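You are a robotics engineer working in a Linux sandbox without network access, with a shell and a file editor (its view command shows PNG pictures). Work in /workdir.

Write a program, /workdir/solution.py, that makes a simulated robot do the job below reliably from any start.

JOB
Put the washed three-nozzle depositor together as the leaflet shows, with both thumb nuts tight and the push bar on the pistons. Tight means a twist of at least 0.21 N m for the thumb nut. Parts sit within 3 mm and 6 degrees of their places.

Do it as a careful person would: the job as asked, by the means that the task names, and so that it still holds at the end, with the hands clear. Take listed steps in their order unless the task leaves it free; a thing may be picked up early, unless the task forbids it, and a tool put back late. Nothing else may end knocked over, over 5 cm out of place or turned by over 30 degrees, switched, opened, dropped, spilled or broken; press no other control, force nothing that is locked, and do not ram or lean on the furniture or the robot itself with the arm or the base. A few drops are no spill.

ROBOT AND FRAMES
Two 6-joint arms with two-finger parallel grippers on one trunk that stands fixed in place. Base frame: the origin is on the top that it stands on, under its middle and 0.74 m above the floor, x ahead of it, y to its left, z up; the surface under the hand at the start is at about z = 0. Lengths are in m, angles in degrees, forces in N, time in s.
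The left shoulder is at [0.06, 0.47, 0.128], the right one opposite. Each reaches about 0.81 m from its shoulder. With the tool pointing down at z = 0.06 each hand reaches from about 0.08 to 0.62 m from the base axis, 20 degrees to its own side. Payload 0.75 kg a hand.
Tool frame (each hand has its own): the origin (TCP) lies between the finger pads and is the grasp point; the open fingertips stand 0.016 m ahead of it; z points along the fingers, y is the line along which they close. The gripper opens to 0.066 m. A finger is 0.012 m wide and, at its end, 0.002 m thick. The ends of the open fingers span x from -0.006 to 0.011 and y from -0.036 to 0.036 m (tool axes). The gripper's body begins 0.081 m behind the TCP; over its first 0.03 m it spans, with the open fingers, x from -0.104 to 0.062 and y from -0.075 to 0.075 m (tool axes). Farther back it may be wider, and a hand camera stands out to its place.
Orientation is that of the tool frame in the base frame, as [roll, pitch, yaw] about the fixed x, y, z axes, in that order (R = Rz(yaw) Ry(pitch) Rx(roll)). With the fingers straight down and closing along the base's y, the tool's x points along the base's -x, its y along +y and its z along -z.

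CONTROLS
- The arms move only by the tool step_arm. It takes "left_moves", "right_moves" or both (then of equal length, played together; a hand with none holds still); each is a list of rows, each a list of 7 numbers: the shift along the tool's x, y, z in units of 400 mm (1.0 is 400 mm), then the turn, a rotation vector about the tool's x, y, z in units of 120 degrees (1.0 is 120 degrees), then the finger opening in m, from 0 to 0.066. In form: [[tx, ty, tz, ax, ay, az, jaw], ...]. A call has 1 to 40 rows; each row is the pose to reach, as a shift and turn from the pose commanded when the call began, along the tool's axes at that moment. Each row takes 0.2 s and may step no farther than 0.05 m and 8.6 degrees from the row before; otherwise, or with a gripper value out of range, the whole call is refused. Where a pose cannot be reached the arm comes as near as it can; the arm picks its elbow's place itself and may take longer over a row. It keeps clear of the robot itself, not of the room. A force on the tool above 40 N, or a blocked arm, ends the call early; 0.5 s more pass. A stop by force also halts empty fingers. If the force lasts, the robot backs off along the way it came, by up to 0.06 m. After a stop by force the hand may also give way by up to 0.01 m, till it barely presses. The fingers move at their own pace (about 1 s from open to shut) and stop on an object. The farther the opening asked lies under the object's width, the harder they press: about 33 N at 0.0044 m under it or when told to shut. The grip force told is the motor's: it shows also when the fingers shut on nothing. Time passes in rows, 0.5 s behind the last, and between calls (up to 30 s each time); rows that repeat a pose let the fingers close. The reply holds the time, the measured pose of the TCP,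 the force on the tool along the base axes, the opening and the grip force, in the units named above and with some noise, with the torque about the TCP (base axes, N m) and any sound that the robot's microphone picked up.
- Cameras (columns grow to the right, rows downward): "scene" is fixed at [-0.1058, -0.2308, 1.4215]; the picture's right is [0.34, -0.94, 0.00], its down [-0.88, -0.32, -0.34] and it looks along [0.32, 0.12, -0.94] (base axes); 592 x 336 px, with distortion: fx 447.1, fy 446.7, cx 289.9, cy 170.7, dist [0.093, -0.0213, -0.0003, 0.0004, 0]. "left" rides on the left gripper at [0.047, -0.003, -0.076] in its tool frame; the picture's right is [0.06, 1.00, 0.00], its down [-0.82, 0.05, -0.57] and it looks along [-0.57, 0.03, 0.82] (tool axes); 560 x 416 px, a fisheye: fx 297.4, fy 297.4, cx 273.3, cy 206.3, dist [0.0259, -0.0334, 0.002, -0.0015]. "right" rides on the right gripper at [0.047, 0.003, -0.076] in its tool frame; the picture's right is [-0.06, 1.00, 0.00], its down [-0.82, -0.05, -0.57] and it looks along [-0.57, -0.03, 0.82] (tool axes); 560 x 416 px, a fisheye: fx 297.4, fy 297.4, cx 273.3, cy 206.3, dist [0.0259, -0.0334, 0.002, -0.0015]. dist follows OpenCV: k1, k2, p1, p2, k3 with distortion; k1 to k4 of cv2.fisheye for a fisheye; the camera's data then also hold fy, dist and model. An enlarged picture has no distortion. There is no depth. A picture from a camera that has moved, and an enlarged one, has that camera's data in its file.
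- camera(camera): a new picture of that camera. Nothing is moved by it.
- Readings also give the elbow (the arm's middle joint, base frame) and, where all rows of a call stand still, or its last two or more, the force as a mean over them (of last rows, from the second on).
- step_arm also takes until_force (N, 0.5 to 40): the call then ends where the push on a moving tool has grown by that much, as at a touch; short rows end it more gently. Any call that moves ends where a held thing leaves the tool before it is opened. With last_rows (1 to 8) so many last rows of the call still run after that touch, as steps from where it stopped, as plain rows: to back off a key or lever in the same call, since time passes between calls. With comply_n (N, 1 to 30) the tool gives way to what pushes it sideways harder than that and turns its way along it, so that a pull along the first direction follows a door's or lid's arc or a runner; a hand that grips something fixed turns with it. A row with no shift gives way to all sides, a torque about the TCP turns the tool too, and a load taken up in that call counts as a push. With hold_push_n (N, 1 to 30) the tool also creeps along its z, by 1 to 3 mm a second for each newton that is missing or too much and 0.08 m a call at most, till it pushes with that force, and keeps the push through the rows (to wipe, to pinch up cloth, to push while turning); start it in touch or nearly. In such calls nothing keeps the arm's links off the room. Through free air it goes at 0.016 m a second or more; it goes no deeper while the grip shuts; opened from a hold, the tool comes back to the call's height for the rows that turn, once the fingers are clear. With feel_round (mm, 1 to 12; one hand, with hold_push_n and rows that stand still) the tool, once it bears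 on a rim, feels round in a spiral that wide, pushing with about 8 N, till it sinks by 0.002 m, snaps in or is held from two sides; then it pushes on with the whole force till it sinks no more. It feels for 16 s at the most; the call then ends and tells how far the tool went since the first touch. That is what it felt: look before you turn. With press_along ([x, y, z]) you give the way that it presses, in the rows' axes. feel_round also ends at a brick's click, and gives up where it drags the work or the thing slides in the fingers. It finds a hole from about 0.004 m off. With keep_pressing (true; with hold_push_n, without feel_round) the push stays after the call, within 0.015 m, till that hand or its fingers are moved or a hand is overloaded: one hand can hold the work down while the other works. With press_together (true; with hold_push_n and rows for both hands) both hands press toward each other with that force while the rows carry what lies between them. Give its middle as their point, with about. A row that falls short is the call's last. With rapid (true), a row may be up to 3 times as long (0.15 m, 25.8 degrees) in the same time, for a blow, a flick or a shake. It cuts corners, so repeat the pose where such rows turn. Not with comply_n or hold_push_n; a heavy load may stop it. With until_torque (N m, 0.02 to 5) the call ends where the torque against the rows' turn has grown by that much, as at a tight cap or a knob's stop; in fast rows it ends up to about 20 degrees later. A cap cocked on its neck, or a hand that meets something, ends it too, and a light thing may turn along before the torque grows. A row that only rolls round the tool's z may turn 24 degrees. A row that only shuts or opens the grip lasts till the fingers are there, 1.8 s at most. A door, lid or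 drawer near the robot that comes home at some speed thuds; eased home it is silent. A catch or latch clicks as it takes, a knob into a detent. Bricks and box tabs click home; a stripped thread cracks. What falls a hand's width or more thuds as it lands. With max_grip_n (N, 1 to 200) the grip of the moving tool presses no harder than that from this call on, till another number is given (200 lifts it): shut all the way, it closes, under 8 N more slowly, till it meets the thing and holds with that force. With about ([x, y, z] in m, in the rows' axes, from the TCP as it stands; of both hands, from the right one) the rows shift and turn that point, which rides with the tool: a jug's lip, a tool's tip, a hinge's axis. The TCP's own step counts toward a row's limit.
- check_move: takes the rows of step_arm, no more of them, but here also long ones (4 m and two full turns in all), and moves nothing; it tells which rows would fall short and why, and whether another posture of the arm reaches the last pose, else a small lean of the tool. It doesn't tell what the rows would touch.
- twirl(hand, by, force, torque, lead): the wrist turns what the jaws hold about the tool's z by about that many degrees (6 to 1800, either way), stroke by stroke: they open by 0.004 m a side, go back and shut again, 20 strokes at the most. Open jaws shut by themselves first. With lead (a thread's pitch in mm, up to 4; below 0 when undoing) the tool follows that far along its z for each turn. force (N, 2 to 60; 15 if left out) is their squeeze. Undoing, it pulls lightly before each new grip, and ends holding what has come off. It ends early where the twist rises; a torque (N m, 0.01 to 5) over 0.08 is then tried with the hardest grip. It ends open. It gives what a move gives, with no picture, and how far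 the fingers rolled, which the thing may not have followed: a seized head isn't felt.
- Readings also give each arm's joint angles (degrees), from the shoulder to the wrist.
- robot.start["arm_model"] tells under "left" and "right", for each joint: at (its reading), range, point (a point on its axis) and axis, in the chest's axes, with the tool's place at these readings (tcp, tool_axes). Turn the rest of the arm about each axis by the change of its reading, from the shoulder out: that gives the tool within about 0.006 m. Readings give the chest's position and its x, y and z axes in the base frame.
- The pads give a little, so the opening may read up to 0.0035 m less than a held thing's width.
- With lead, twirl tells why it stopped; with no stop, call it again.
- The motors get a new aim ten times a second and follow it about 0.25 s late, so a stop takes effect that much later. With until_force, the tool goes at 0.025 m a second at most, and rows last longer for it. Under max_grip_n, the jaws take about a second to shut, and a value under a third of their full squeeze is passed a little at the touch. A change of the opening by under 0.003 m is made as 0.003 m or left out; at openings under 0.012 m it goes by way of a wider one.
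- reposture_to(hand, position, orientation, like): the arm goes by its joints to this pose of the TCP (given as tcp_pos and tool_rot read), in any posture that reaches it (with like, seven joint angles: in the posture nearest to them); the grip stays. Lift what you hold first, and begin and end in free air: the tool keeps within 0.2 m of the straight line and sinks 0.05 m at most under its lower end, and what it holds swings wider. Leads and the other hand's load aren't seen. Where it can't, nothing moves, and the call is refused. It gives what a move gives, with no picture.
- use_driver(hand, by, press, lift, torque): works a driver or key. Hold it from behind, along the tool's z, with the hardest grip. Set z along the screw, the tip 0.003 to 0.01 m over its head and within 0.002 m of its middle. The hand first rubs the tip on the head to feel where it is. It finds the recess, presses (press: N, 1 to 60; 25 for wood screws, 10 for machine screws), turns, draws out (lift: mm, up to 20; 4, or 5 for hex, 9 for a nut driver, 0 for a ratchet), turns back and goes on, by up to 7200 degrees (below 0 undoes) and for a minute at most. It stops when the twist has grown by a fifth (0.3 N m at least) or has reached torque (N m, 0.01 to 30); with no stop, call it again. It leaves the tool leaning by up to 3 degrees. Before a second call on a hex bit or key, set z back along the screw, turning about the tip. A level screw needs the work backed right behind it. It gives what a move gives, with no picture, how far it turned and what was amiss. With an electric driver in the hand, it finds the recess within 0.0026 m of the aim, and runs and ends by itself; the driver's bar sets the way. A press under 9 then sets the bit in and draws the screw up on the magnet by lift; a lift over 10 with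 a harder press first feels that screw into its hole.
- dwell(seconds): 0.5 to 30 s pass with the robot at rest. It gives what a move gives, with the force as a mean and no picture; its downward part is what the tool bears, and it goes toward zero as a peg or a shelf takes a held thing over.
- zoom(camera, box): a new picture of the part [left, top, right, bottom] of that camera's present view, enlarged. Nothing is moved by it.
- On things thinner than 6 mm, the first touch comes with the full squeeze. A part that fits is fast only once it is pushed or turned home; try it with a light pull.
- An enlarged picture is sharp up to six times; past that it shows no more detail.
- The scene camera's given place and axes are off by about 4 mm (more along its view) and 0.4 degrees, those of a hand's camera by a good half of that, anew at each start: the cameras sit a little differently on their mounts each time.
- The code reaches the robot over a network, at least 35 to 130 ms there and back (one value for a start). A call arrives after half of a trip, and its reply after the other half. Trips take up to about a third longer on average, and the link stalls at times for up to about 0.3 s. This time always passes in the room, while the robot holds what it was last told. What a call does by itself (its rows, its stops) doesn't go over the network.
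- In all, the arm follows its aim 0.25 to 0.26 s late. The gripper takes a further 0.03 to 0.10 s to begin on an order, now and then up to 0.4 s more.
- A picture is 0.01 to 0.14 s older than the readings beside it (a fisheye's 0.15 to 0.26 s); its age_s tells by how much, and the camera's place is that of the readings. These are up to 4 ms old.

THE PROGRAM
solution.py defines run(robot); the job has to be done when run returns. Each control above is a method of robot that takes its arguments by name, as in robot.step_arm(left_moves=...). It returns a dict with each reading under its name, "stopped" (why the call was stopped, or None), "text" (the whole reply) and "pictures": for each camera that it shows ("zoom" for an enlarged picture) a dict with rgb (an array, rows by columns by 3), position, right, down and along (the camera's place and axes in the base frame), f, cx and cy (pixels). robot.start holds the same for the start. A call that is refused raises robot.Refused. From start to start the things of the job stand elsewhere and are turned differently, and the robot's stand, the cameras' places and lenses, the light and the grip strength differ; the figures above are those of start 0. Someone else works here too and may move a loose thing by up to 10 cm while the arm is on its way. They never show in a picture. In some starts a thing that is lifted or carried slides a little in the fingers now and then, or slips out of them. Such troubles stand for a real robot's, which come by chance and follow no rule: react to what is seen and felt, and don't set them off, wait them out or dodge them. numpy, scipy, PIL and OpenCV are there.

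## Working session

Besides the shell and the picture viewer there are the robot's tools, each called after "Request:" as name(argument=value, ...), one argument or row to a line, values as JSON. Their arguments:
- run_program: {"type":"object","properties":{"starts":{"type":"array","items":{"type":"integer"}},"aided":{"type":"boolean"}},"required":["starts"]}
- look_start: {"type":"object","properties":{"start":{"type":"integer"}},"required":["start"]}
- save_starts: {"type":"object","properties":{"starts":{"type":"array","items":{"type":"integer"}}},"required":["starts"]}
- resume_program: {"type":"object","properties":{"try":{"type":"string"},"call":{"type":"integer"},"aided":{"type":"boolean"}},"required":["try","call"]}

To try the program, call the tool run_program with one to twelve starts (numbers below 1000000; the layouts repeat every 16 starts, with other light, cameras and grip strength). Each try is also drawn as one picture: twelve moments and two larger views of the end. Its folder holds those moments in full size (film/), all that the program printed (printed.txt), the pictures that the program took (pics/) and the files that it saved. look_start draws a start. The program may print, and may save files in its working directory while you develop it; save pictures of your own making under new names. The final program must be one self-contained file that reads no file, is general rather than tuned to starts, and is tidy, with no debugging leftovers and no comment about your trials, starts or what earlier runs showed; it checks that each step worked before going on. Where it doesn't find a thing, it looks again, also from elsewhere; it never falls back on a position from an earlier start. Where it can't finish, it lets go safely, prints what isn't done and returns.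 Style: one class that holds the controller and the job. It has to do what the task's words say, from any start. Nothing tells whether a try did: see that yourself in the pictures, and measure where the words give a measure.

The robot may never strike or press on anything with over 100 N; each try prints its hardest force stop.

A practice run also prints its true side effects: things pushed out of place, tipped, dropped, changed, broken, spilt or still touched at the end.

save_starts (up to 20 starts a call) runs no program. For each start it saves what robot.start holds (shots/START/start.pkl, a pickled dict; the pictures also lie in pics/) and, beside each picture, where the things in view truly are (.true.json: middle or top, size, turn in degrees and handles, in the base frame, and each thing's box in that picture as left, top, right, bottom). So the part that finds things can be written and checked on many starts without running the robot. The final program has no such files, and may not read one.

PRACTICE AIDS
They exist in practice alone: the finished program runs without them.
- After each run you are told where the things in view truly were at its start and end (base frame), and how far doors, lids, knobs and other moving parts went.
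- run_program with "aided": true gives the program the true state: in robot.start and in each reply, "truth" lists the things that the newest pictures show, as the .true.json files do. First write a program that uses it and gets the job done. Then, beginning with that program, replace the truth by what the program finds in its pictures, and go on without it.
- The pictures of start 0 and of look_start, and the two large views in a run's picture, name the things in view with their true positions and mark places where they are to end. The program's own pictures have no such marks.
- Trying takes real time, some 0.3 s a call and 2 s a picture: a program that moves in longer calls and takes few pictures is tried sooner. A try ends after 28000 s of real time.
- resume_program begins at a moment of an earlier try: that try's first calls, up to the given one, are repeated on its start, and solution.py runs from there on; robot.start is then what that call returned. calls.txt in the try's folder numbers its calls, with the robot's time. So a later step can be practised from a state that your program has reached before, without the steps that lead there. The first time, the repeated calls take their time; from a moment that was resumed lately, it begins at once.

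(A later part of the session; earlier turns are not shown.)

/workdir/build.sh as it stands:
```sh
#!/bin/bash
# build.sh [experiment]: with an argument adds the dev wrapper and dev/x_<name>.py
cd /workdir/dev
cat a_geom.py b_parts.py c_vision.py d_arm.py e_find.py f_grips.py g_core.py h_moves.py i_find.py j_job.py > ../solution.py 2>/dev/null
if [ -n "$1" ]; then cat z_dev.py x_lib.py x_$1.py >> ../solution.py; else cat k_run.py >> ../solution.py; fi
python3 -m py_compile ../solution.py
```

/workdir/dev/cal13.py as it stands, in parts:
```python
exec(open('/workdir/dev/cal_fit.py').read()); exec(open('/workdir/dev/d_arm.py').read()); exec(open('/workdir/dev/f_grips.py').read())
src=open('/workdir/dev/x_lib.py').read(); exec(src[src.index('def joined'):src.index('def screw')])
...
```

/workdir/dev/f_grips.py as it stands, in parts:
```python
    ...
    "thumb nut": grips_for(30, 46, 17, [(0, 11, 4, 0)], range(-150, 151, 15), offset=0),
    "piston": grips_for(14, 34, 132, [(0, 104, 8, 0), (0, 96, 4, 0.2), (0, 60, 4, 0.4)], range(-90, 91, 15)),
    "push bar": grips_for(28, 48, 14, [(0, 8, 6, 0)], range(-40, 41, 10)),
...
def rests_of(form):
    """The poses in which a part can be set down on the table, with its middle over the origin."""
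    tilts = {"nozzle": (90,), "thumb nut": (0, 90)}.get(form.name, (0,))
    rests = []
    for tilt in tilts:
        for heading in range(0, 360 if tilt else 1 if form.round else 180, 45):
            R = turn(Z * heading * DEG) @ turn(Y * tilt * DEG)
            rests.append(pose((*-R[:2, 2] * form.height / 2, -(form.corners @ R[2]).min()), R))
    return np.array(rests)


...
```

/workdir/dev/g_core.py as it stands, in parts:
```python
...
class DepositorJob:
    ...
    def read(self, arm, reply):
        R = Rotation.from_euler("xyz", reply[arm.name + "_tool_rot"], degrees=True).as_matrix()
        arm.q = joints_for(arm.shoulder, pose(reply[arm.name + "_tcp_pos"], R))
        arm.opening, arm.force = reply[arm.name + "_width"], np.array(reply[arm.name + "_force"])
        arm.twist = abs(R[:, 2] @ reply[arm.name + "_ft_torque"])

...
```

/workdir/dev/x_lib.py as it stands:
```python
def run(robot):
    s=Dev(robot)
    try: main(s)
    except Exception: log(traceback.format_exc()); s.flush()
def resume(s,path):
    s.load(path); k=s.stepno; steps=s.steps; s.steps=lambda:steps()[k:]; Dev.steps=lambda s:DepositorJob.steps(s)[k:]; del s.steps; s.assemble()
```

```bash
cd /workdir && python3 - <<'E'
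p='dev/f_grips.py'; s=open(p).read()
s=s.replace('''(0, 60, 4, 0.4)], range(-90, 91, 15)),''','''(0, 60, 4, 0.4), (0, 36, 4, 0.6)], range(-135, 136, 15)),''')
s=s.replace('''{"nozzle": (90,), "thumb nut": (0, 90)}''','''{"nozzle": (90,), "thumb nut": (0, 90), "barrel": (0, 90), "piston": (0, 95.5)}''')
open(p,'w').write(s)
E
./build.sh all && (time python3 dev/plan_check.py 0 1 2 4 5 6 7 > /tmp/a.txt &  python3 dev/plan_check.py 8 9 10 11 12 13 14 15 > /tmp/b.txt; wait; cat /tmp/a.txt /tmp/b.txt)
```

```text
0: n16 frame [243.  35.] 156 awk 9.1 -> [285.  40.] by 50 =26 left awk 0.5 [0.01  inf 0.   0.  ] 0.9s
    noz0:l15=0.4 noz0:l0=0.3 noz0:l15=0.4 bar0:l0=0.0 bar0:l0=0.0 bar0:l0=0.0 pla0:r20=0.2 nut43:l15=1.0 nut0:l15=1.3 pis0:r45=0.6 pis95:r45=1.3 pis95:r-90=5.5>T[10. -8.] pis96:r45=1.2 bar0:r30=0.3  19s
1: n16 frame [242.  25.] -92 awk 0.6 [ 0. inf inf  0.] 0.3s
    noz0:l15=0.4 noz0:l0=0.3 noz0:l15=0.3 bar0:l-15=0.1 bar90:l30=0.4 bar90:l30=0.7 pla0:r-10=0.2 nut0:l0=1.5>T[12.  5.] nut0:r0=0.0 nut0:l0=0.3 pis0:r45=0.6 pis0:r-30=0.3 pis95:l-60=1.8 bar0:r-20=0.2  14s
2: n16 frame [253.  25.] -76 awk 0.7 [ 0. inf inf  0.] 0.4s
    noz0:l15=0.4 noz0:l0=0.3 noz0:l15=0.3 bar0:l-15=0.1 bar0:l0=0.0 bar90:l45=1.2 pla0:r10=0.2 nut0:l0=1.5>T[15. -5.] nut0:r0=0.0 nut10:l0=0.5 pis0:r-30=0.6 pis0:r-30=0.3 pis95:r45=1.3 bar0:r20=0.3  14s
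4: n16 frame [287.  -5.] 174 awk 100.0 -> [285.  40.] by 30 =24 right awk 0.6 [0.06  inf 0.   0.  ] 0.4s
    noz0:l15=0.4 noz0:l0=0.3 noz0:l15=0.4 bar0:l0=0.0 bar0:l0=0.0 bar90:l30=0.8 pla0:r20=0.2 nut0:l0=0.7 nut46:l0=1.0 pis0:r45=0.6 pis0:r-30=0.3 pis0:r-30=0.3 bar0:r30=0.3  7s
5: n16 frame [277.  25.] 157 awk 100.0 -> [180.  85.] by -30 =127 left awk 0.7 [0.03 0.17 0.    inf] 2.9s
    noz0:l15=0.4 noz0:l0=0.3 noz0:l15=0.3 bar90:l30=0.6 bar90:l-60=1.3 bar90:l45=2.6 pla0:r30=0.3 nut10:l0=0.3 nut0:l0=0.4 pis0:r45=0.6 pis0:r-30=0.4 pis0:r-30=0.3 bar0:r40=0.5  11s
6: n16 frame [282.  24.] -29 awk 10.2 -> [270.  40.] by 60 =31 left awk 0.5 [0.04 0.03 0.    inf] 0.9s
    noz0:l15=0.3 noz0:l0=0.3 noz0:l15=0.3 bar0:l0=0.0 bar0:l15=0.1 bar52:l45=0.6 pla0:r20=0.2 nut11:l0=0.2 nut0:l0=0.6 pis0:r45=0.6 pis0:r-30=0.3 pis95:r60=1.6 bar0:r30=0.3  8s
7: n16 frame [233.  14.] 6 awk 3.7 -> [270.  25.] by 20 =26 right awk 0.6 [0.16 0.07 0.04  inf] 0.6s
    noz0:l15=0.4 noz0:l0=0.3 noz0:l15=0.4 bar0:l0=0.0 bar90:l30=0.5 bar90:l45=0.7 pla0:r20=0.2 nut0:l0=0.3 nut10:l0=0.3 pis0:r45=0.6 pis0:r-30=0.3 pis0:r-15=0.2 bar0:r20=0.3  8s
8: n16 frame [339.  53.] -158 awk 3.1 -> [270.  40.] by -0 =22 left awk 0.6 [0.    inf 0.14 0.14] 0.5s
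    noz0:l15=0.3 noz0:l0=0.3 noz0:l15=0.3 bar0:l0=0.0 bar42:l15=0.1 bar90:l30=0.4 pla0:r20=0.2 nut0:l0=0.1 nut41:l30=2.7>T[10. 13.] nut0:l0=0.2 pis0:l-45=0.6 pis0:r-30=0.3 pis0:r-30=0.3 bar0:r30=0.3  15s
9: n16 frame [235.  48.] 164 awk 8.2 -> [270.  40.] by 40 =24 left awk 0.6 [0.    inf 0.11 0.11] 0.5s
    noz0:l15=0.3 noz0:l0=0.3 noz0:l15=0.3 bar0:l15=0.1 bar60:l15=0.2 bar90:l60=1.1 pla0:r20=0.2 nut0:l0=0.1 nut44:l0=0.9 pis0:r45=0.6 pis95:r45=1.4 pis95:r-90=2.8 bar0:r30=0.3  9s
10: n16 frame [242.  29.] 34 awk 1.1 [0.76 0.57 0.    inf] 0.3s
    noz0:l15=0.4 noz0:l0=0.3 noz0:l15=0.3 bar0:l0=0.0 bar0:l0=0.0 bar90:l45=1.2 pla0:r20=0.2 nut0:l0=0.6 nut11:l15=1.8 pis0:r45=0.6 pis0:r-30=0.3 pis95:r-90=2.7 bar0:r20=0.2  8s
11: n16 frame [227.  29.] -27 awk 3.8 -> [195.  25.] by -40 =113 left awk 0.6 [ 0. inf inf  0.] 0.9s
    noz0:l15=0.4 noz0:l0=0.3 noz0:l15=0.3 bar0:l-15=0.1 bar90:l30=0.5 bar90:l30=0.8 pla0:r-10=0.1 nut0:l-15=1.4 nut0:l0=0.6 pis0:r-30=0.3 pis95:r60=1.5 pis95:r45=2.0 bar0:r20=0.2  10s
12: n16 frame [226.  46.] 173 awk 5.1 -> [255.  55.] by 50 =43 right awk 0.5 [0.    inf 0.07 0.05] 0.5s
    noz0:l15=0.3 noz0:l0=0.3 noz0:l15=0.3 bar0:l0=0.0 bar0:l0=0.0 bar0:l15=0.1 pla0:r20=0.2 nut0:l0=0.2 nut38:l-15=1.8 pis95:r45=1.4 pis95:r60=1.6 pis95:l45=1.7 bar0:r30=0.3  9s
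13: n16 frame [339.  49.] -172 awk 100.0 -> [315.  55.] by 20 =28 left awk 0.8 [0.09  inf 0.   0.1 ] 2.9s
    noz0:l15=0.4 noz0:l0=0.3 noz0:l15=0.4 bar0:l0=0.0 bar0:l15=0.1 bar90:l60=1.0 pla0:r30=0.3 nut38:l0=0.2 nut47:l-15=1.7 pis45:r-45=0.7 pis0:r45=0.6 pis51:r60=1.1 bar0:r40=0.5  11s
14: n16 frame [287.  36.] -169 awk 2.4 -> [270.  40.] by 20 =31 right awk 0.5 [0.    inf 0.04 0.03] 0.4s
    noz0:l15=0.3 noz0:l0=0.3 noz0:l15=0.3 bar90:l45=0.7 bar90:l30=0.9 bar90:l60=1.0 pla0:r20=0.2 nut0:l0=0.2 nut0:l0=0.5 pis0:l-45=0.6 pis0:r-30=0.3 pis0:r-30=0.3 bar0:r30=0.3  9s
15: n16 frame [325.  23.] -18 awk 100.0 -> [195.  25.] by -50 =112 left awk 0.6 [ 0. inf inf  0.] 2.0s
    noz0:l15=0.4 noz0:l0=0.3 noz0:l15=0.3 bar90:r30=0.6 bar90:l60=1.0 bar90:l45=1.6 pla0:r-10=0.1 nut0:l-15=1.4 nut11:l0=0.4 pis0:r-30=0.3 pis95:r60=1.6 pis95:r45=1.3 bar0:r20=0.2  11s
real	1m21.001s
user	1m20.071s
sys	0m0.432s
```

Request:
run_program(
  starts=[2,15],
  aided=true,
)

```text
start 2: the program ran to its end; ended at 2405 s after 2247 calls; force stops 0; side effects: none; picture: runs/026_start2/film.png
truly, at the start (base frame, m): depositor frame middle [0.253, 0.025, 0.086], turned -76.0 degrees; depositor nozzle middle [0.328, 0.362, 0.04], turned -90.0 degrees; depositor barrel middle [0.502, 0.367, 0.019], turned -91.0 degrees; depositor piston middle [0.439, -0.135, 0.074], turned -77.0 degrees; depositor nozzle middle [0.328, 0.3, 0.04], turned -90.0 degrees; depositor barrel middle [0.442, 0.292, 0.048], turned 24.0 degrees; depositor piston middle [0.383, -0.466, 0.011], turned -8.0 degrees; depositor nozzle middle [0.328, 0.238, 0.04], turned -90.0 degrees; depositor barrel middle [0.268, 0.202, 0.048], turned 59.0 degrees; depositor piston middle [0.439, -0.363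, 0.074], turned -164.0 degrees; clamp plate middle [0.268, -0.25, 0.024], turned -90.0 degrees; push bar middle [0.344, -0.25, 0.027], turned -90.0 degrees; thumb nut middle [0.219, 0.334, 0.01], turned 109.0 degrees; thumb nut middle [0.449, 0.217, 0.017], turned -92.0 degrees; piston drainer middle [0.34, -0.25, 0.01], turned -90.0 degrees; depositor leaflet middle [0.611, 0.051, 0.133], turned -89.0 degrees
truly, at the end (base frame, m): depositor frame middle [0.258, 0.022, 0.086], turned -83.0 degrees; depositor nozzle middle [0.259, 0.022, 0.054], turned -140.0 degrees; depositor barrel middle [0.251, 0.076, 0.102], turned 77.0 degrees; depositor piston middle [0.259, 0.022, 0.142], turned -61.0 degrees; depositor nozzle middle [0.264, -0.034, 0.054], turned 41.0 degrees; depositor barrel middle [0.259, 0.022, 0.102], turned -14.0 degrees; depositor piston middle [0.265, -0.033, 0.142], turned 79.0 degrees; depositor nozzle middle [0.251, 0.077, 0.054], turned 175.0 degrees; depositor barrel middle [0.265, -0.033, 0.102], turned 31.0 degrees; depositor piston middle [0.252, 0.077, 0.142], turned 108.0 degrees; clamp plate middle [0.257, 0.022, 0.146], turned 97.0 degrees; push bar middle [0.258, 0.022, 0.197], turned 97.0 degrees; thumb nut middle [0.246, 0.123, 0.158], turned 28.0 degrees; thumb nut middle [0.27, -0.079, 0.158], turned 179.0 degrees; barrel drainer middle [0.339, 0.3, 0.024], turned -90.0 degrees; piston drainer middle [0.34, -0.25, 0.01], turned -90.0 degrees
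Setback: a clamp plate won't sit right.
Setback: a clamp plate won't sit right.
Setback: a clamp plate won't sit right.
Setback: a clamp plate won't sit right.
The depositor is put together.

start 15: the program ran to its end; ended at 788 s after 518 calls; force stops 1, the hardest at 40 N; side effects: dep barrel on the floor; picture: runs/026_start15/film.png
truly, at the start (base frame, m): depositor frame middle [0.325, 0.023, 0.086], turned -18.0 degrees; depositor nozzle middle [0.328, 0.362, 0.04], turned -90.0 degrees; depositor barrel middle [0.502, 0.369, 0.019], turned 88.0 degrees; depositor piston middle [0.421, -0.463, 0.011], turned -2.0 degrees; depositor nozzle middle [0.328, 0.3, 0.04], turned -90.0 degrees; depositor barrel middle [0.504, 0.295, 0.019], turned -88.0 degrees; depositor piston middle [0.445, -0.23, 0.074], turned -55.0 degrees; depositor nozzle middle [0.328, 0.239, 0.04], turned -90.0 degrees; depositor barrel middle [0.437, 0.139, 0.019], turned 11.0 degrees; depositor piston middle [0.364, -0.459, 0.011], turned 23.0 degrees; clamp plate middle [0.268, -0.25, 0.024], turned -90.0 degrees; push bar middle [0.344, -0.25, 0.027], turned -90.0 degrees; thumb nut middle [0.246, 0.41, 0.01], turned 80.0 degrees; thumb nut middle [0.253, 0.216, 0.017], turned -37.0 degrees; piston drainer middle [0.34, -0.25, 0.01], turned -90.0 degrees; barrel drainer middle [0.34, 0.3, 0.024], turned -90.0 degrees
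truly, at the end (base frame, m): depositor frame middle [0.175, 0.099, 0.086], turned -27.0 degrees; depositor nozzle middle [0.225, 0.074, 0.054], turned 168.0 degrees; depositor barrel middle [0.125, 0.124, 0.102], turned 163.0 degrees; depositor piston middle [0.421, -0.463, 0.011], turned -2.0 degrees; depositor nozzle middle [0.175, 0.1, 0.054], turned -114.0 degrees; depositor barrel middle [0.072, 0.037, 0.019], turned -162.0 degrees; depositor piston middle [0.442, -0.237, 0.074], turned -52.0 degrees; depositor nozzle middle [0.125, 0.124, 0.054], turned -132.0 degrees; depositor barrel middle [-0.062, -0.189, -0.72], turned 144.0 degrees; depositor piston middle [0.364, -0.459, 0.011], turned 23.0 degrees; clamp plate middle [0.175, 0.1, 0.142], turned 153.0 degrees; push bar middle [0.342, -0.263, 0.027], turned -87.0 degrees; thumb nut middle [0.084, 0.146, 0.166], turned -141.0 degrees; thumb nut middle [0.266, 0.053, 0.166], turned -49.0 degrees; barrel drainer middle [0.34, 0.3, 0.024], turned -90.0 degrees; piston drainer middle [0.338, -0.264, 0.01], turned -86.0 degrees
Setback: the barrel or its place can't be made out.
Setback: the barrel slipped out of the hand.
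Setback: the barrel doesn't show in its place.
Setback: the barrel or its place can't be made out.
Setback: a barrel is out of reach.
Setback: the barrel or its place can't be made out.
Setback: a stud is out of reach.
Setback: a stud is out of reach.
Setback: a stud is out of reach.
Setback: a stud is out of reach.
Setback: a stud is out of reach.
Setback: a stud is out of reach.
Setback: a stud is out of reach.
Setback: a stud is out of reach.
Not done: running down the first nut, running down the second nut, snugging the second nut, tightening the first nut, tightening the second nut, the pistons, the push bar.
```

```bash
cd /workdir; grep -v '^  view' runs/026_start2/log.txt | cut -c1-330 | head -70
```

```text
[32 t40 r40 c3] saved step1.pkl
[32 t40 r41 c3] saved step2.pkl
[32 t40 r42 c4] PICK nozzle left tilt 15 z 38 cost 0.74 from [327.91 300.21  17.99] 0 to [266.22 -30.12  32.36] 
[40 t53 r53 c4] picked True 0.0283
(0.6 1.1 33.4|6) (0.6 -0.7 28.2|5) (0.9 -0.9 25.4|6) (1.2 -0.9 22.2|6) (1.3 -0.9 18.5|6) (1.3 -1.0 15.5|5) (1.5 -0.7 11.2|6) (0.7 -1.1 6.4|5) (1.3 -0.8 4.4|7) (0.4 -0.9 3.1|14) (0.4 -0.1 0.3|12) (0.6 -0.3 -0.2|18) [62 t76 r82 c5] lowered -0.2 elbow 66
[66 t79 r87 c5] SEAT True nozzle est [266.17 -27.12  53.86] tilt 0.1 yaw -75.8 true [0.267, -0.03, 0.054] tilt 0 yaw 56.0
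[66 t79 r87 c6] PICK nozzle left tilt 0 z 38 cost 0.31 from [327.72 362.02  17.96] 0 to [252.44  27.21  31.94] 
[73 t89 r96 c6] picked True 0.0285
(-1.0 1.1 31.0|2) (1.2 -0.3 28.1|6) (1.7 -0.2 26.0|7) (2.0 -0.3 22.8|6) (1.1 -0.5 19.2|5) (1.4 -0.6 15.8|5) (1.8 -0.4 11.2|5) (1.3 -0.7 8.0|5) (1.6 -0.6 4.2|6) (1.2 -0.6 1.0|8) (1.2 -0.6 0.8|17) [91 t107 r120 c7] lowered 0.8 elbow 76
[95 t110 r124 c7] SEAT True nozzle est [252.18  25.68  53.98] tilt 0.1 yaw -75.6 true [0.253, 0.024, 0.054] tilt 0 yaw -129.0
[95 t110 r124 c7] PICK nozzle left tilt 15 z 38 cost 0.50 from [327.85 238.61  17.97] 0 to [238.29  79.99  32.12] 
[102 t121 r134 c8] picked True 0.0284
(-0.7 0.2 35.0|5) (-0.0 -0.1 32.5|6) (-0.4 -1.0 28.0|3) (0.5 -1.2 24.7|6) (0.8 -1.1 21.2|5) (0.6 -1.2 17.4|4) (1.4 -0.9 14.1|4) (0.6 -1.2 9.0|4) (0.1 -1.3 6.2|5) (0.2 -1.4 3.9|8) (0.0 -1.1 0.9|12) (-0.1 -0.9 0.1|18) [122 t142 r159 c8] lowered 0.1 elbow 81
[126 t145 r164 c8] SEAT True nozzle est [238.32  78.96  54.13] tilt 0.2 yaw -75.8 true [0.239, 0.079, 0.054] tilt 0 yaw 179.0
[126 t145 r164 c8] saved step3.pkl
[126 t145 r165 c9] PICK barrel left tilt -15 z 64 cost 0.08 from [267.84 202.42   7.93] 0 to [265.85 -29.62  61.88] 
[136 t160 r179 c9] picked True 0.038
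(-0.4 -0.4 17.6|2) (-0.1 0.2 14.6|5) (-0.2 0.6 12.3|8) (0.5 0.5 10.8|7) (0.5 0.7 7.7|5) (0.5 0.7 3.8|6) (0.6 0.7 1.2|7) (1.5 0.7 1.2|17) [152 t176 r203 c10] lowered 1.2 elbow 71
[156 t180 r207 c10] SEAT True barrel est [267.02 -31.34 101.43] tilt 0.3 yaw -76.1 true [0.267, -0.029, 0.102] tilt 0 yaw 46.0
[156 t180 r207 c11] PICK barrel left tilt 0 z 64 cost 0.00 from [442. 292.   8.] 0 to [253.36  23.13  61.65] 
[163 t192 r217 c11] picked True 0.0386
(-0.9 1.5 13.1|3) (-0.4 0.8 11.3|5) (-0.7 1.0 8.4|2) (-1.2 1.1 5.2|2) (-0.8 0.8 0.8|4) (-0.7 0.5 -0.1|16) (-0.1 0.4 -0.2|17) [182 t210 r243 c12] lowered -0.2 elbow 72
[186 t213 r247 c12] SEAT True barrel est [253.12  23.32 101.68] tilt 0.2 yaw -75.9 true [0.254, 0.026, 0.102] tilt 0 yaw -8.0
[186 t213 r247 c12] PICK barrel left tilt 45 z 48 cost 1.42 from [541.94 367.89  18.48] 90 to [239.35  77.65  61.75] 
[193 t227 r257 c13] picked True 0.0389
(0.9 4.1 13.3|8) (1.3 3.8 12.7|13) (1.1 3.6 7.6|9) (1.0 3.9 3.8|9) (1.1 4.3 0.7|10) (1.7 4.3 0.5|13) [213 t249 r322 c13] lowered 0.5 elbow 121
[217 t253 r331 c14] SEAT True barrel est [248.75  82.06 101.16] tilt 0.1 yaw -79.9 true [0.25, 0.083, 0.102] tilt 180 yaw 74.0
[217 t253 r331 c14] saved step4.pkl
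[217 t253 r331 c14] PICK clamp plate right tilt 10 z 4 cost 0.20 from [ 267.87 -250.33   19.79] 0 to [258.48  26.95 141.21] 
[225 t267 r344 c14] picked True 0.0515
(-0.1 -0.7 27.3|4) (-0.2 -0.8 23.9|4) (-0.6 -0.6 20.4|4) (-0.9 0.0 17.0|0) (-1.3 0.2 16.7|4) (-0.7 -0.4 10.3|3) (-0.2 -0.6 4.8|4) (-0.3 -0.3 2.0|4) (-0.7 0.5 1.0|13) (-0.9 0.5 0.9|14) [247 t291 r374 c15] lowered 0.9 elbow 62
[251 t294 r379 c15] SEAT False clamp plate est [259.67  29.37 146.39] tilt 0.2 yaw -79.9 true [0.26, 0.029, 0.146] tilt 0 yaw 100.0
[251 t294 r379 c15] PICK clamp plate left tilt 0 z 4 cost 0.01 from [259.67  29.35 142.39] 0 to [259.17  29.42 139.52] 
[263 t312 r394 c15] picked True 0.0515
(0.1 0.1 3.6|7) (0.1 0.1 3.5|8) (0.1 0.1 3.5|10) [267 t316 r402 c15] lowered 3.5 elbow 69
[271 t319 r406 c15] SEAT False clamp plate est [259.41  29.29 146.52] tilt 0.1 yaw -79.9 true [0.26, 0.029, 0.146] tilt 0 yaw 100.0
[271 t319 r406 c16] PICK clamp plate left tilt 0 z 4 cost 0.00 from [259.41  29.28 142.52] 0 to [259.19  29.32 138.83] 
[281 t329 r415 c16] picked True 0.0515
(1.1 -1.1 4.0|6) (1.1 -1.1 3.9|8) (1.2 -1.1 3.9|10) (1.3 -1.1 3.8|11) [286 t332 r425 c16] lowered 3.8 elbow 69
[290 t336 r429 c16] SEAT False clamp plate est [258.59  28.26 146.31] tilt 0.2 yaw -79.8 true [0.259, 0.028, 0.146] tilt 0 yaw 100.0
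[290 t336 r429 c16] PICK clamp plate left tilt 0 z 4 cost 0.00 from [258.59  28.25 142.31] 0 to [259.09  28.93 138.66] 
[301 t347 r441 c16] picked True 0.0515
(0.5 -0.1 4.2|6) (0.5 -0.3 4.2|8) (0.5 -0.5 4.2|9) [305 t350 r450 c16] lowered 4.2 elbow 69
[309 t353 r455 c17] SEAT False clamp plate est [258.9   28.66 146.21] tilt 0.2 yaw -79.8 true [0.259, 0.029, 0.146] tilt 0 yaw 100.0
[309 t353 r455 c17] PICK clamp plate left tilt 0 z 4 cost 0.01 from [258.91  28.65 142.21] 0 to [259.17  28.79 138.7 ] 
[316 t361 r463 c17] picked True 0.0515
(0.5 0.3 3.4|0) (0.6 0.2 3.5|8) (0.7 0.2 3.4|9) (0.8 0.3 3.5|11) [321 t365 r473 c17] lowered 3.5 elbow 69
[325 t368 r478 c17] SEAT False clamp plate est [259.43  28.71 146.4 ] tilt 0.2 yaw -79.9 true [0.26, 0.029, 0.146] tilt 0 yaw 100.0
[325 t368 r478 c17] PICK clamp plate left tilt 0 z 4 cost 0.00 from [259.44  28.7  142.4 ] 0 to [259.29  28.89 138.68] 
[332 t375 r486 c18] picked True 0.0515
(0.2 -0.8 4.0|2) (0.2 -0.3 3.5|7) (0.3 -0.3 3.4|9) [336 t378 r494 c18] lowered 3.4 elbow 69
[340 t382 r498 c18] SEAT False clamp plate est [258.96  29.01 146.46] tilt 0.1 yaw -79.4 true [0.259, 0.029, 0.146] tilt 0 yaw 101.0
[340 t382 r498 c18] PICK clamp plate left tilt 0 z 4 cost 0.00 from [258.96  29.   142.46] 0 to [258.95  29.06 138.6 ] 
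[347 t389 r507 c18] picked True 0.0515
(0.8 -0.7 4.1|6) (0.8 -0.8 4.1|8) (0.9 -0.8 4.0|10) [351 t392 r516 c18] lowered 4.0 elbow 70
[355 t395 r520 c18] SEAT False clamp plate est [258.59  28.28 146.41] tilt 0.2 yaw -79.8 true [0.259, 0.028, 0.146] tilt 0 yaw 100.0
[355 t395 r520 c18] PICK clamp plate left tilt 0 z 4 cost 0.00 from [258.6   28.27 142.41] 0 to [258.94  28.81 138.54] 
[362 t403 r529 c19] picked True 0.0515
(0.6 -0.9 4.2|5) (0.6 -0.8 4.1|8) (0.7 -0.9 4.1|9) [366 t406 r537 c19] lowered 4.1 elbow 70
[370 t409 r541 c19] SEAT False clamp plate est [258.6   28.34 146.41] tilt 0.2 yaw -79.7 true [0.259, 0.028, 0.146] tilt 0 yaw 100.0
[370 t409 r541 c19] PICK clamp plate left tilt 0 z 4 cost 0.00 from [258.61  28.33 142.41] 0 to [258.94  28.83 138.4 ] 
[381 t420 r551 c19] picked True 0.0515
(0.4 0.0 4.4|6) (0.4 -0.2 4.5|9) (0.5 -0.2 4.5|11) [385 t423 r559 c19] lowered 4.5 elbow 69
[389 t427 r564 c19] SEAT False clamp plate est [259.13  28.73 146.61] tilt 0.1 yaw -79.4 true [0.259, 0.029, 0.146] tilt 0 yaw 101.0
[389 t427 r564 c19] PICK clamp plate left tilt 0 z 4 cost 0.00 from [259.13  28.72 142.61] 0 to [259.09  28.93 138.22] 
[397 t435 r572 c20] picked True 0.0515
(0.2 0.2 4.4|1) (0.4 0.2 4.4|7) (0.3 0.1 4.3|9) (0.5 0.2 4.3|10) [402 t438 r581 c20] lowered 4.3 elbow 69
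[406 t442 r585 c20] SEAT False clamp plate est [259.34  28.86 146.47] tilt 0.1 yaw -80.0 true [0.26, 0.029, 0.146] tilt 0 yaw 100.0
[406 t442 r585 c20] PICK clamp plate left tilt 0 z 4 cost 0.00 from [259.34  28.85 142.47] 0 to [259.01  29.11 138.01] 
[414 t450 r594 c20] picked True 0.0515
```

View /workdir/runs/026_start2/film.png

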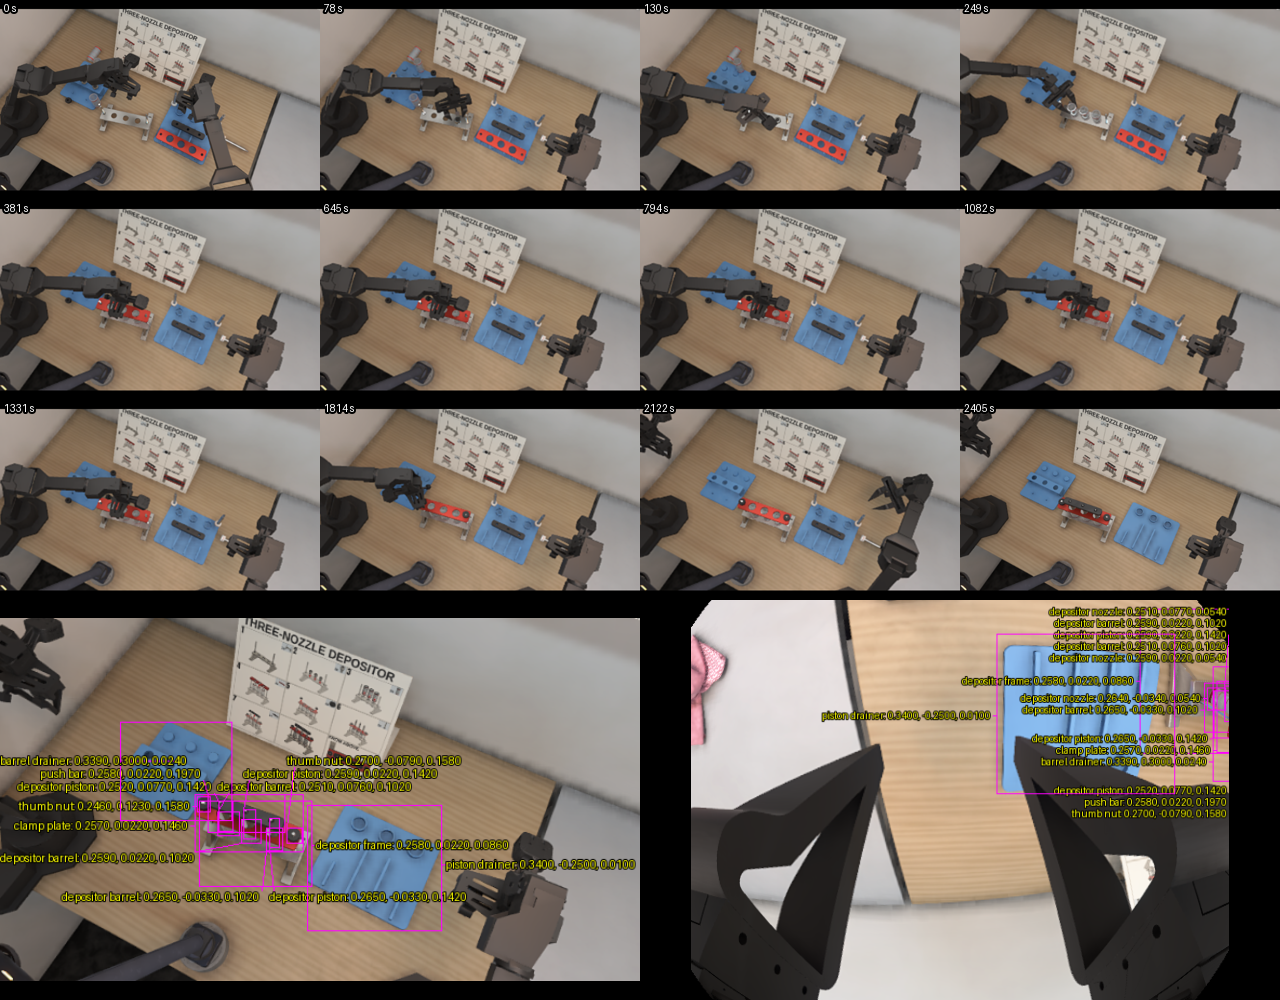

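```bash
cd /workdir && grep -v '^  view' runs/026_start2/log.txt | awk '/step5.pkl/{f=1} f' | cut -c1-420 | sed 's/true \[/T[/; s/  */ /g' | head -120
```

```text
[1726 t1674 r2463 c64] saved step5.pkl
[1726 t1674 r2470 c71] PICK thumb nut left tilt 0 z 11 cost 1.50 from [448.88 217.84 8.32] 0 to [150. -50. 0.] TABLE 0
[1735 t1692 r2485 c71] picked True 0.0268
(-1.0 0.3 3.5|4) (-0.8 -0.8 1.2|8) (-0.8 -0.9 1.2|9) [1748 t1708 r2506 c71] lowered 1.2 elbow 68
[1752 t1711 r2510 c72] PICK thumb nut right tilt 0 z 11 cost 0.00 from [150.1 -49.23 0.48] 0 to [276.76 -73.31 151.07] 
[1760 t1728 r2524 c72] picked True 0.0283
(0.0 0.6 22.1|5) (-0.0 0.1 20.3|4) (0.1 -0.4 16.5|6) (0.2 -0.0 13.7|4) (-0.1 -0.4 10.1|5) (0.0 -0.5 9.5|7) (-0.0 -0.4 9.5|9) (-0.1 -0.4 9.5|11) [1776 t1743 r2558 c72] lowered 9.5 elbow 78
[1780 t1747 r2563 c73] SEAT True thumb nut est [275.96 -72.79 166.44] tilt 0.4 yaw -79.7 T[0.278, -0.072, 0.166] tilt 0 yaw -144.0
[1780 t1747 r2563 c73] PICK thumb nut left tilt 0 z 11 cost 0.78 from [217.86 334.6 0.87] 1 to [239.36 128.62 151.81] 
[1788 t1759 r2573 c73] picked True 0.0264
(0.3 0.3 20.4|6) (0.5 0.1 18.2|5) (0.5 0.1 15.6|4) (0.4 0.2 12.1|4) (0.9 -0.2 9.7|4) (0.9 -0.4 7.6|19) (1.1 -0.3 7.5|22) [1803 t1774 r2605 c74] lowered 7.5 elbow 89
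[1807 t1778 r2612 c74] SEAT True thumb nut est [238.9 128.19 167.25] tilt 0.4 yaw -79.9 T[0.242, 0.129, 0.166] tilt 0 yaw 48.0
[1807 t1778 r2612 c74] saved step6.pkl
[1821 t1798 r2644 c74] stroke left 319 of 320 gap 6.4 twist 0.03 w 29.0 [0.242, 0.129, 0.166] tilt 0 yaw 48.0
[1833 t1813 r2672 c75] stroke left 319 of 320 gap 5.3 twist 0.11 w 28.3 [0.242, 0.129, 0.165] tilt 0 yaw 89.0
[1843 t1827 r2696 c75] stroke left 319 of 320 gap 4.2 twist 0.06 w 26.9 [0.243, 0.129, 0.164] tilt 0 yaw 125.0
[1855 t1842 r2722 c75] stroke left 320 of 320 gap 3.1 twist 0.06 w 26.9 [0.243, 0.129, 0.163] tilt 0 yaw 160.0
[1865 t1856 r2746 c75] stroke left 319 of 320 gap 2.0 twist 0.06 w 27.3 [0.243, 0.129, 0.162] tilt 0 yaw -155.0
[1878 t1872 r2782 c75] stroke left 319 of 320 gap 1.0 twist 0.03 w 27.3 [0.243, 0.129, 0.16] tilt 0 yaw -110.0
[1887 t1885 r2819 c76] stroke left 158 of 159 gap 0.4 twist 0.03 w 26.9 [0.241, 0.132, 0.159] tilt 0 yaw -65.0
[1889 t1887 r2822 c76] saved step7.pkl
[1903 t1911 r2859 c76] stroke right 318 of 320 gap 6.4 twist 0.08 w 29.0 [0.282, -0.068, 0.166] tilt 0 yaw -142.0
[1916 t1927 r2893 c76] stroke right 320 of 320 gap 5.3 twist 0.07 w 27.1 [0.28, -0.07, 0.165] tilt 0 yaw -95.0
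[1928 t1943 r2928 c77] stroke right 319 of 320 gap 4.2 twist 0.07 w 26.9 [0.28, -0.07, 0.164] tilt 0 yaw -70.0
[1937 t1957 r2957 c77] stroke right 319 of 320 gap 3.1 twist 0.07 w 26.9 [0.278, -0.072, 0.163] tilt 0 yaw -28.0
[1949 t1972 r2983 c77] stroke right 319 of 320 gap 2.0 twist 0.06 w 26.9 [0.277, -0.074, 0.162] tilt 0 yaw 16.0
[1962 t1989 r3025 c77] stroke right 319 of 320 gap 1.0 twist 0.11 w 26.9 [0.277, -0.074, 0.161] tilt 0 yaw 100.0
[1974 t2003 r3060 c78] stroke right 159 of 159 gap 0.4 twist 0.04 w 27.1 [0.277, -0.074, 0.16] tilt 0 yaw 151.0
[1976 t2006 r3063 c78] saved step8.pkl
 [1993] step_arm: stopped in row 7 (right hand): the torque grew by the amount asked; the commanded pose is now the measured one
[1993 t2038 r3134 c78] stroke right 177 of 290 gap 0.0 twist 0.10 w 28.4 [0.276, -0.074, 0.159] tilt 0 yaw -4.0
tw 17 0.10 0.05; tw 19 0.28 0.21; [1998 t2044 r3145 c78] saved step9.pkl
 [2015] step_arm: stopped in row 25 (left hand): the torque grew by the amount asked; the commanded pose is now the measured one
[2015 t2070 r3195 c79] stroke left 92 of 290 gap 0.1 twist 0.25 w 28.3 
tw -68 0.25 0.05; tw -66 0.28 0.17; tw -63 0.34 0.21; tw -60 0.38 0.28; tw -58 0.32 0.24; tw -55 0.36 0.28; tw -52 0.40 0.28; tw -49 0.42 0.36; [2032 t2086 r3242 c79] saved step10.pkl
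 [2049] step_arm: stopped in row 3 (right hand): the torque grew by the amount asked; the commanded pose is now the measured one
[2049 t2109 r3263 c79] stroke right 3 of 290 gap 0.0 twist 0.47 w 28.4 [0.27, -0.079, 0.158] tilt 0 yaw 179.0
tw -157 0.47 0.39; [2052 t2112 r3268 c79] saved step11.pkl
[2052 t2112 r3270 c81] PICK piston right tilt 45 z 104 cost 0.60 from [ 439.06 -363.38 7.95] 0 to [250.36 77.43 74.2 ] 
[2060 t2130 r3285 c81] picked True 0.0126
(-0.0 -0.1 74.5|5) (-0.3 -1.3 71.3|5) (-0.6 -0.6 67.7|6) (0.4 -0.7 64.2|6) (-1.2 1.6 64.1|12) (-1.6 2.2 63.9|10) (-0.0 -0.6 63.7|2) [2077 t2155 r3322 c82] lowered 63.7 elbow 70
 [2078] step_arm: the right tool went since the first touch: [-0.0011, 0.0054, -0.0641] | stopped in row 3 (right hand): it sank and bears again, or is held from two sides; the commanded pose is now the measured one
 ['the right tool went since the first touch: [-0.0011, 0.0054, -0.0641]', 'stopped in row 3 (right hand): it sank and bears again, or is held from two sides; the commanded pose is now the measured one']
[2082 t2170 r3363 c82] SEAT False piston est [249.26 81.64 141.42] tilt 2.9 yaw -83.3 T[0.251, 0.079, 0.143] tilt 3 yaw 114.0
[2082 t2170 r3364 c83] PICK piston left tilt 0 z 104 cost 0.03 from [250.01 78.36 75.51] 3 to [249.54 79.45 74.02] 
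[2092 t2189 r3380 c83] picked True 0.0126
(0.4 0.2 2.7|6) (0.2 0.3 1.0|8) (0.8 -0.1 0.5|0) [2096 t2193 r3391 c83] lowered 0.5 elbow 77
[2100 t2196 r3395 c83] SEAT True piston est [249.85 78.37 141.2 ] tilt 0.4 yaw -83.1 T[0.251, 0.076, 0.142] tilt 0 yaw 108.0
[2100 t2196 r3397 c84] PICK piston right tilt -30 z 104 cost 0.27 from [ 438.87 -135.13 7.91] 0 to [256.74 23.61 73.78] 
[2108 t2210 r3407 c84] picked True 0.0126
(-0.9 0.8 75.4|6) (0.2 0.1 71.1|7) (0.2 0.2 68.4|6) (-0.2 0.3 65.7|7) (-0.0 0.2 65.6|7) (0.2 0.2 65.5|-2) (-0.3 0.4 64.7|-1) [2123 t2226 r3434 c85] lowered 64.7 elbow 73
 ['the right tool went since the first touch: [-0.0001, 0.002, -0.0623]']
[2128 t2240 r3472 c85] SEAT False piston est [256.98 24.67 141.67] tilt 1.6 yaw -83.1 T[0.259, 0.024, 0.142] tilt 2 yaw -58.0
[2128 t2240 r3473 c86] PICK piston left tilt -15 z 104 cost 0.09 from [257.6 22.96 75.7 ] 2 to [256.91 23.34 74.08] 
[2136 t2255 r3484 c86] picked True 0.0126
(0.9 0.3 1.4|5) [2138 t2257 r3488 c86] lowered 1.4 elbow 78
[2142 t2261 r3493 c87] SEAT False piston est [257.77 22.47 141.63] tilt 1.8 yaw -83.1 T[0.26, 0.021, 0.142] tilt 1 yaw -56.0
[2142 t2261 r3494 c88] PICK piston left tilt -15 z 104 cost 0.09 from [257.27 24.44 75.67] 2 to [256.67 23.83 74.36] 
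[2149 t2269 r3501 c88] picked True 0.0126
(1.2 0.6 1.1|6) [2151 t2271 r3507 c88] lowered 1.1 elbow 80
[2155 t2275 r3511 c88] SEAT True piston est [257.52 23.38 141.34] tilt 0.6 yaw -83.1 T[0.259, 0.022, 0.142] tilt 0 yaw -61.0
[2155 t2275 r3524 c101] PICK piston right tilt 45 z 36 cost 3.10 from [ 387.78 -400.89 12.56] 96 to [ 425. -450. 0.] TABLE 0
[2166 t2306 r3548 c101] picked True 0.0126
(1.6 -0.2 3.3|3) (0.0 -0.2 -1.0|4) (0.0 -0.3 -1.4|8) [2180 t2322 r3569 c102] lowered -1.4 elbow 91
[2184 t2327 r3574 c102] PICK piston right tilt -15 z 104 cost 0.08 from [ 424.76 -450.73 -1.29] 0 to [263.59 -32.19 74.49] 
[2191 t2338 r3583 c103] picked True 0.0126
(-0.9 -0.4 75.3|9) (-1.3 -0.1 71.7|6) (0.3 0.2 67.7|7) (-0.4 -0.5 64.5|8) (-0.7 -0.2 64.3|1) (0.2 0.1 60.6|3) (-0.5 0.2 58.7|9) (-0.1 0.1 54.3|9) (-0.3 0.2 48.5|9) (0.3 -0.4 40.7|7) (0.7 -0.2 28.7|7) (0.0 0.2 19.8|7) (-0.1 0.1 16.8|6) (0.1 0.2 9.2|7) (-0.0 0.0 4.5|7) (-0.0 -0.0 1.8|4) (-0.0 0.3 1.3|8) [2214 t2362 r3636 c103] lowered 1.3 elbow 80
[2218 t2366 r3641 c104] SEAT True piston est [262.81 -33.54 140.98] tilt 0.3 yaw -83.1 T[0.265, -0.034, 0.142] tilt 1 yaw 79.0
[2218 t2366 r3641 c104] saved step12.pkl
[2218 t2366 r3641 c104] PICK push bar right tilt 20 z 8 cost 0.21 from [ 343.65 -250.31 20.35] 0 to [256.24 22.33 189.65] 
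[2225 t2375 r3649 c104] picked True 0.0274
(-0.2 -1.0 18.4|-3) (0.1 0.0 15.1|6) (0.3 -0.2 11.7|5) (0.2 0.7 6.9|4) (-0.1 0.5 6.1|5) (-0.5 -0.0 1.6|5) (-0.1 -0.2 1.4|7) (-0.2 -0.0 1.0|11) (0.1 -0.5 0.8|10) [2242 t2396 r3697 c105] lowered 0.8 elbow 68
[2246 t2400 r3705 c105] SEAT True push bar est [256.74 22.28 197.43] tilt 0.1 yaw -83.2 T[0.258, 0.022, 0.197] tilt 0 yaw 97.0
[2246 t2400 r3705 c105] saved step13.pkl
[2247 t2405 r3708 c105] saved step14.pkl
```

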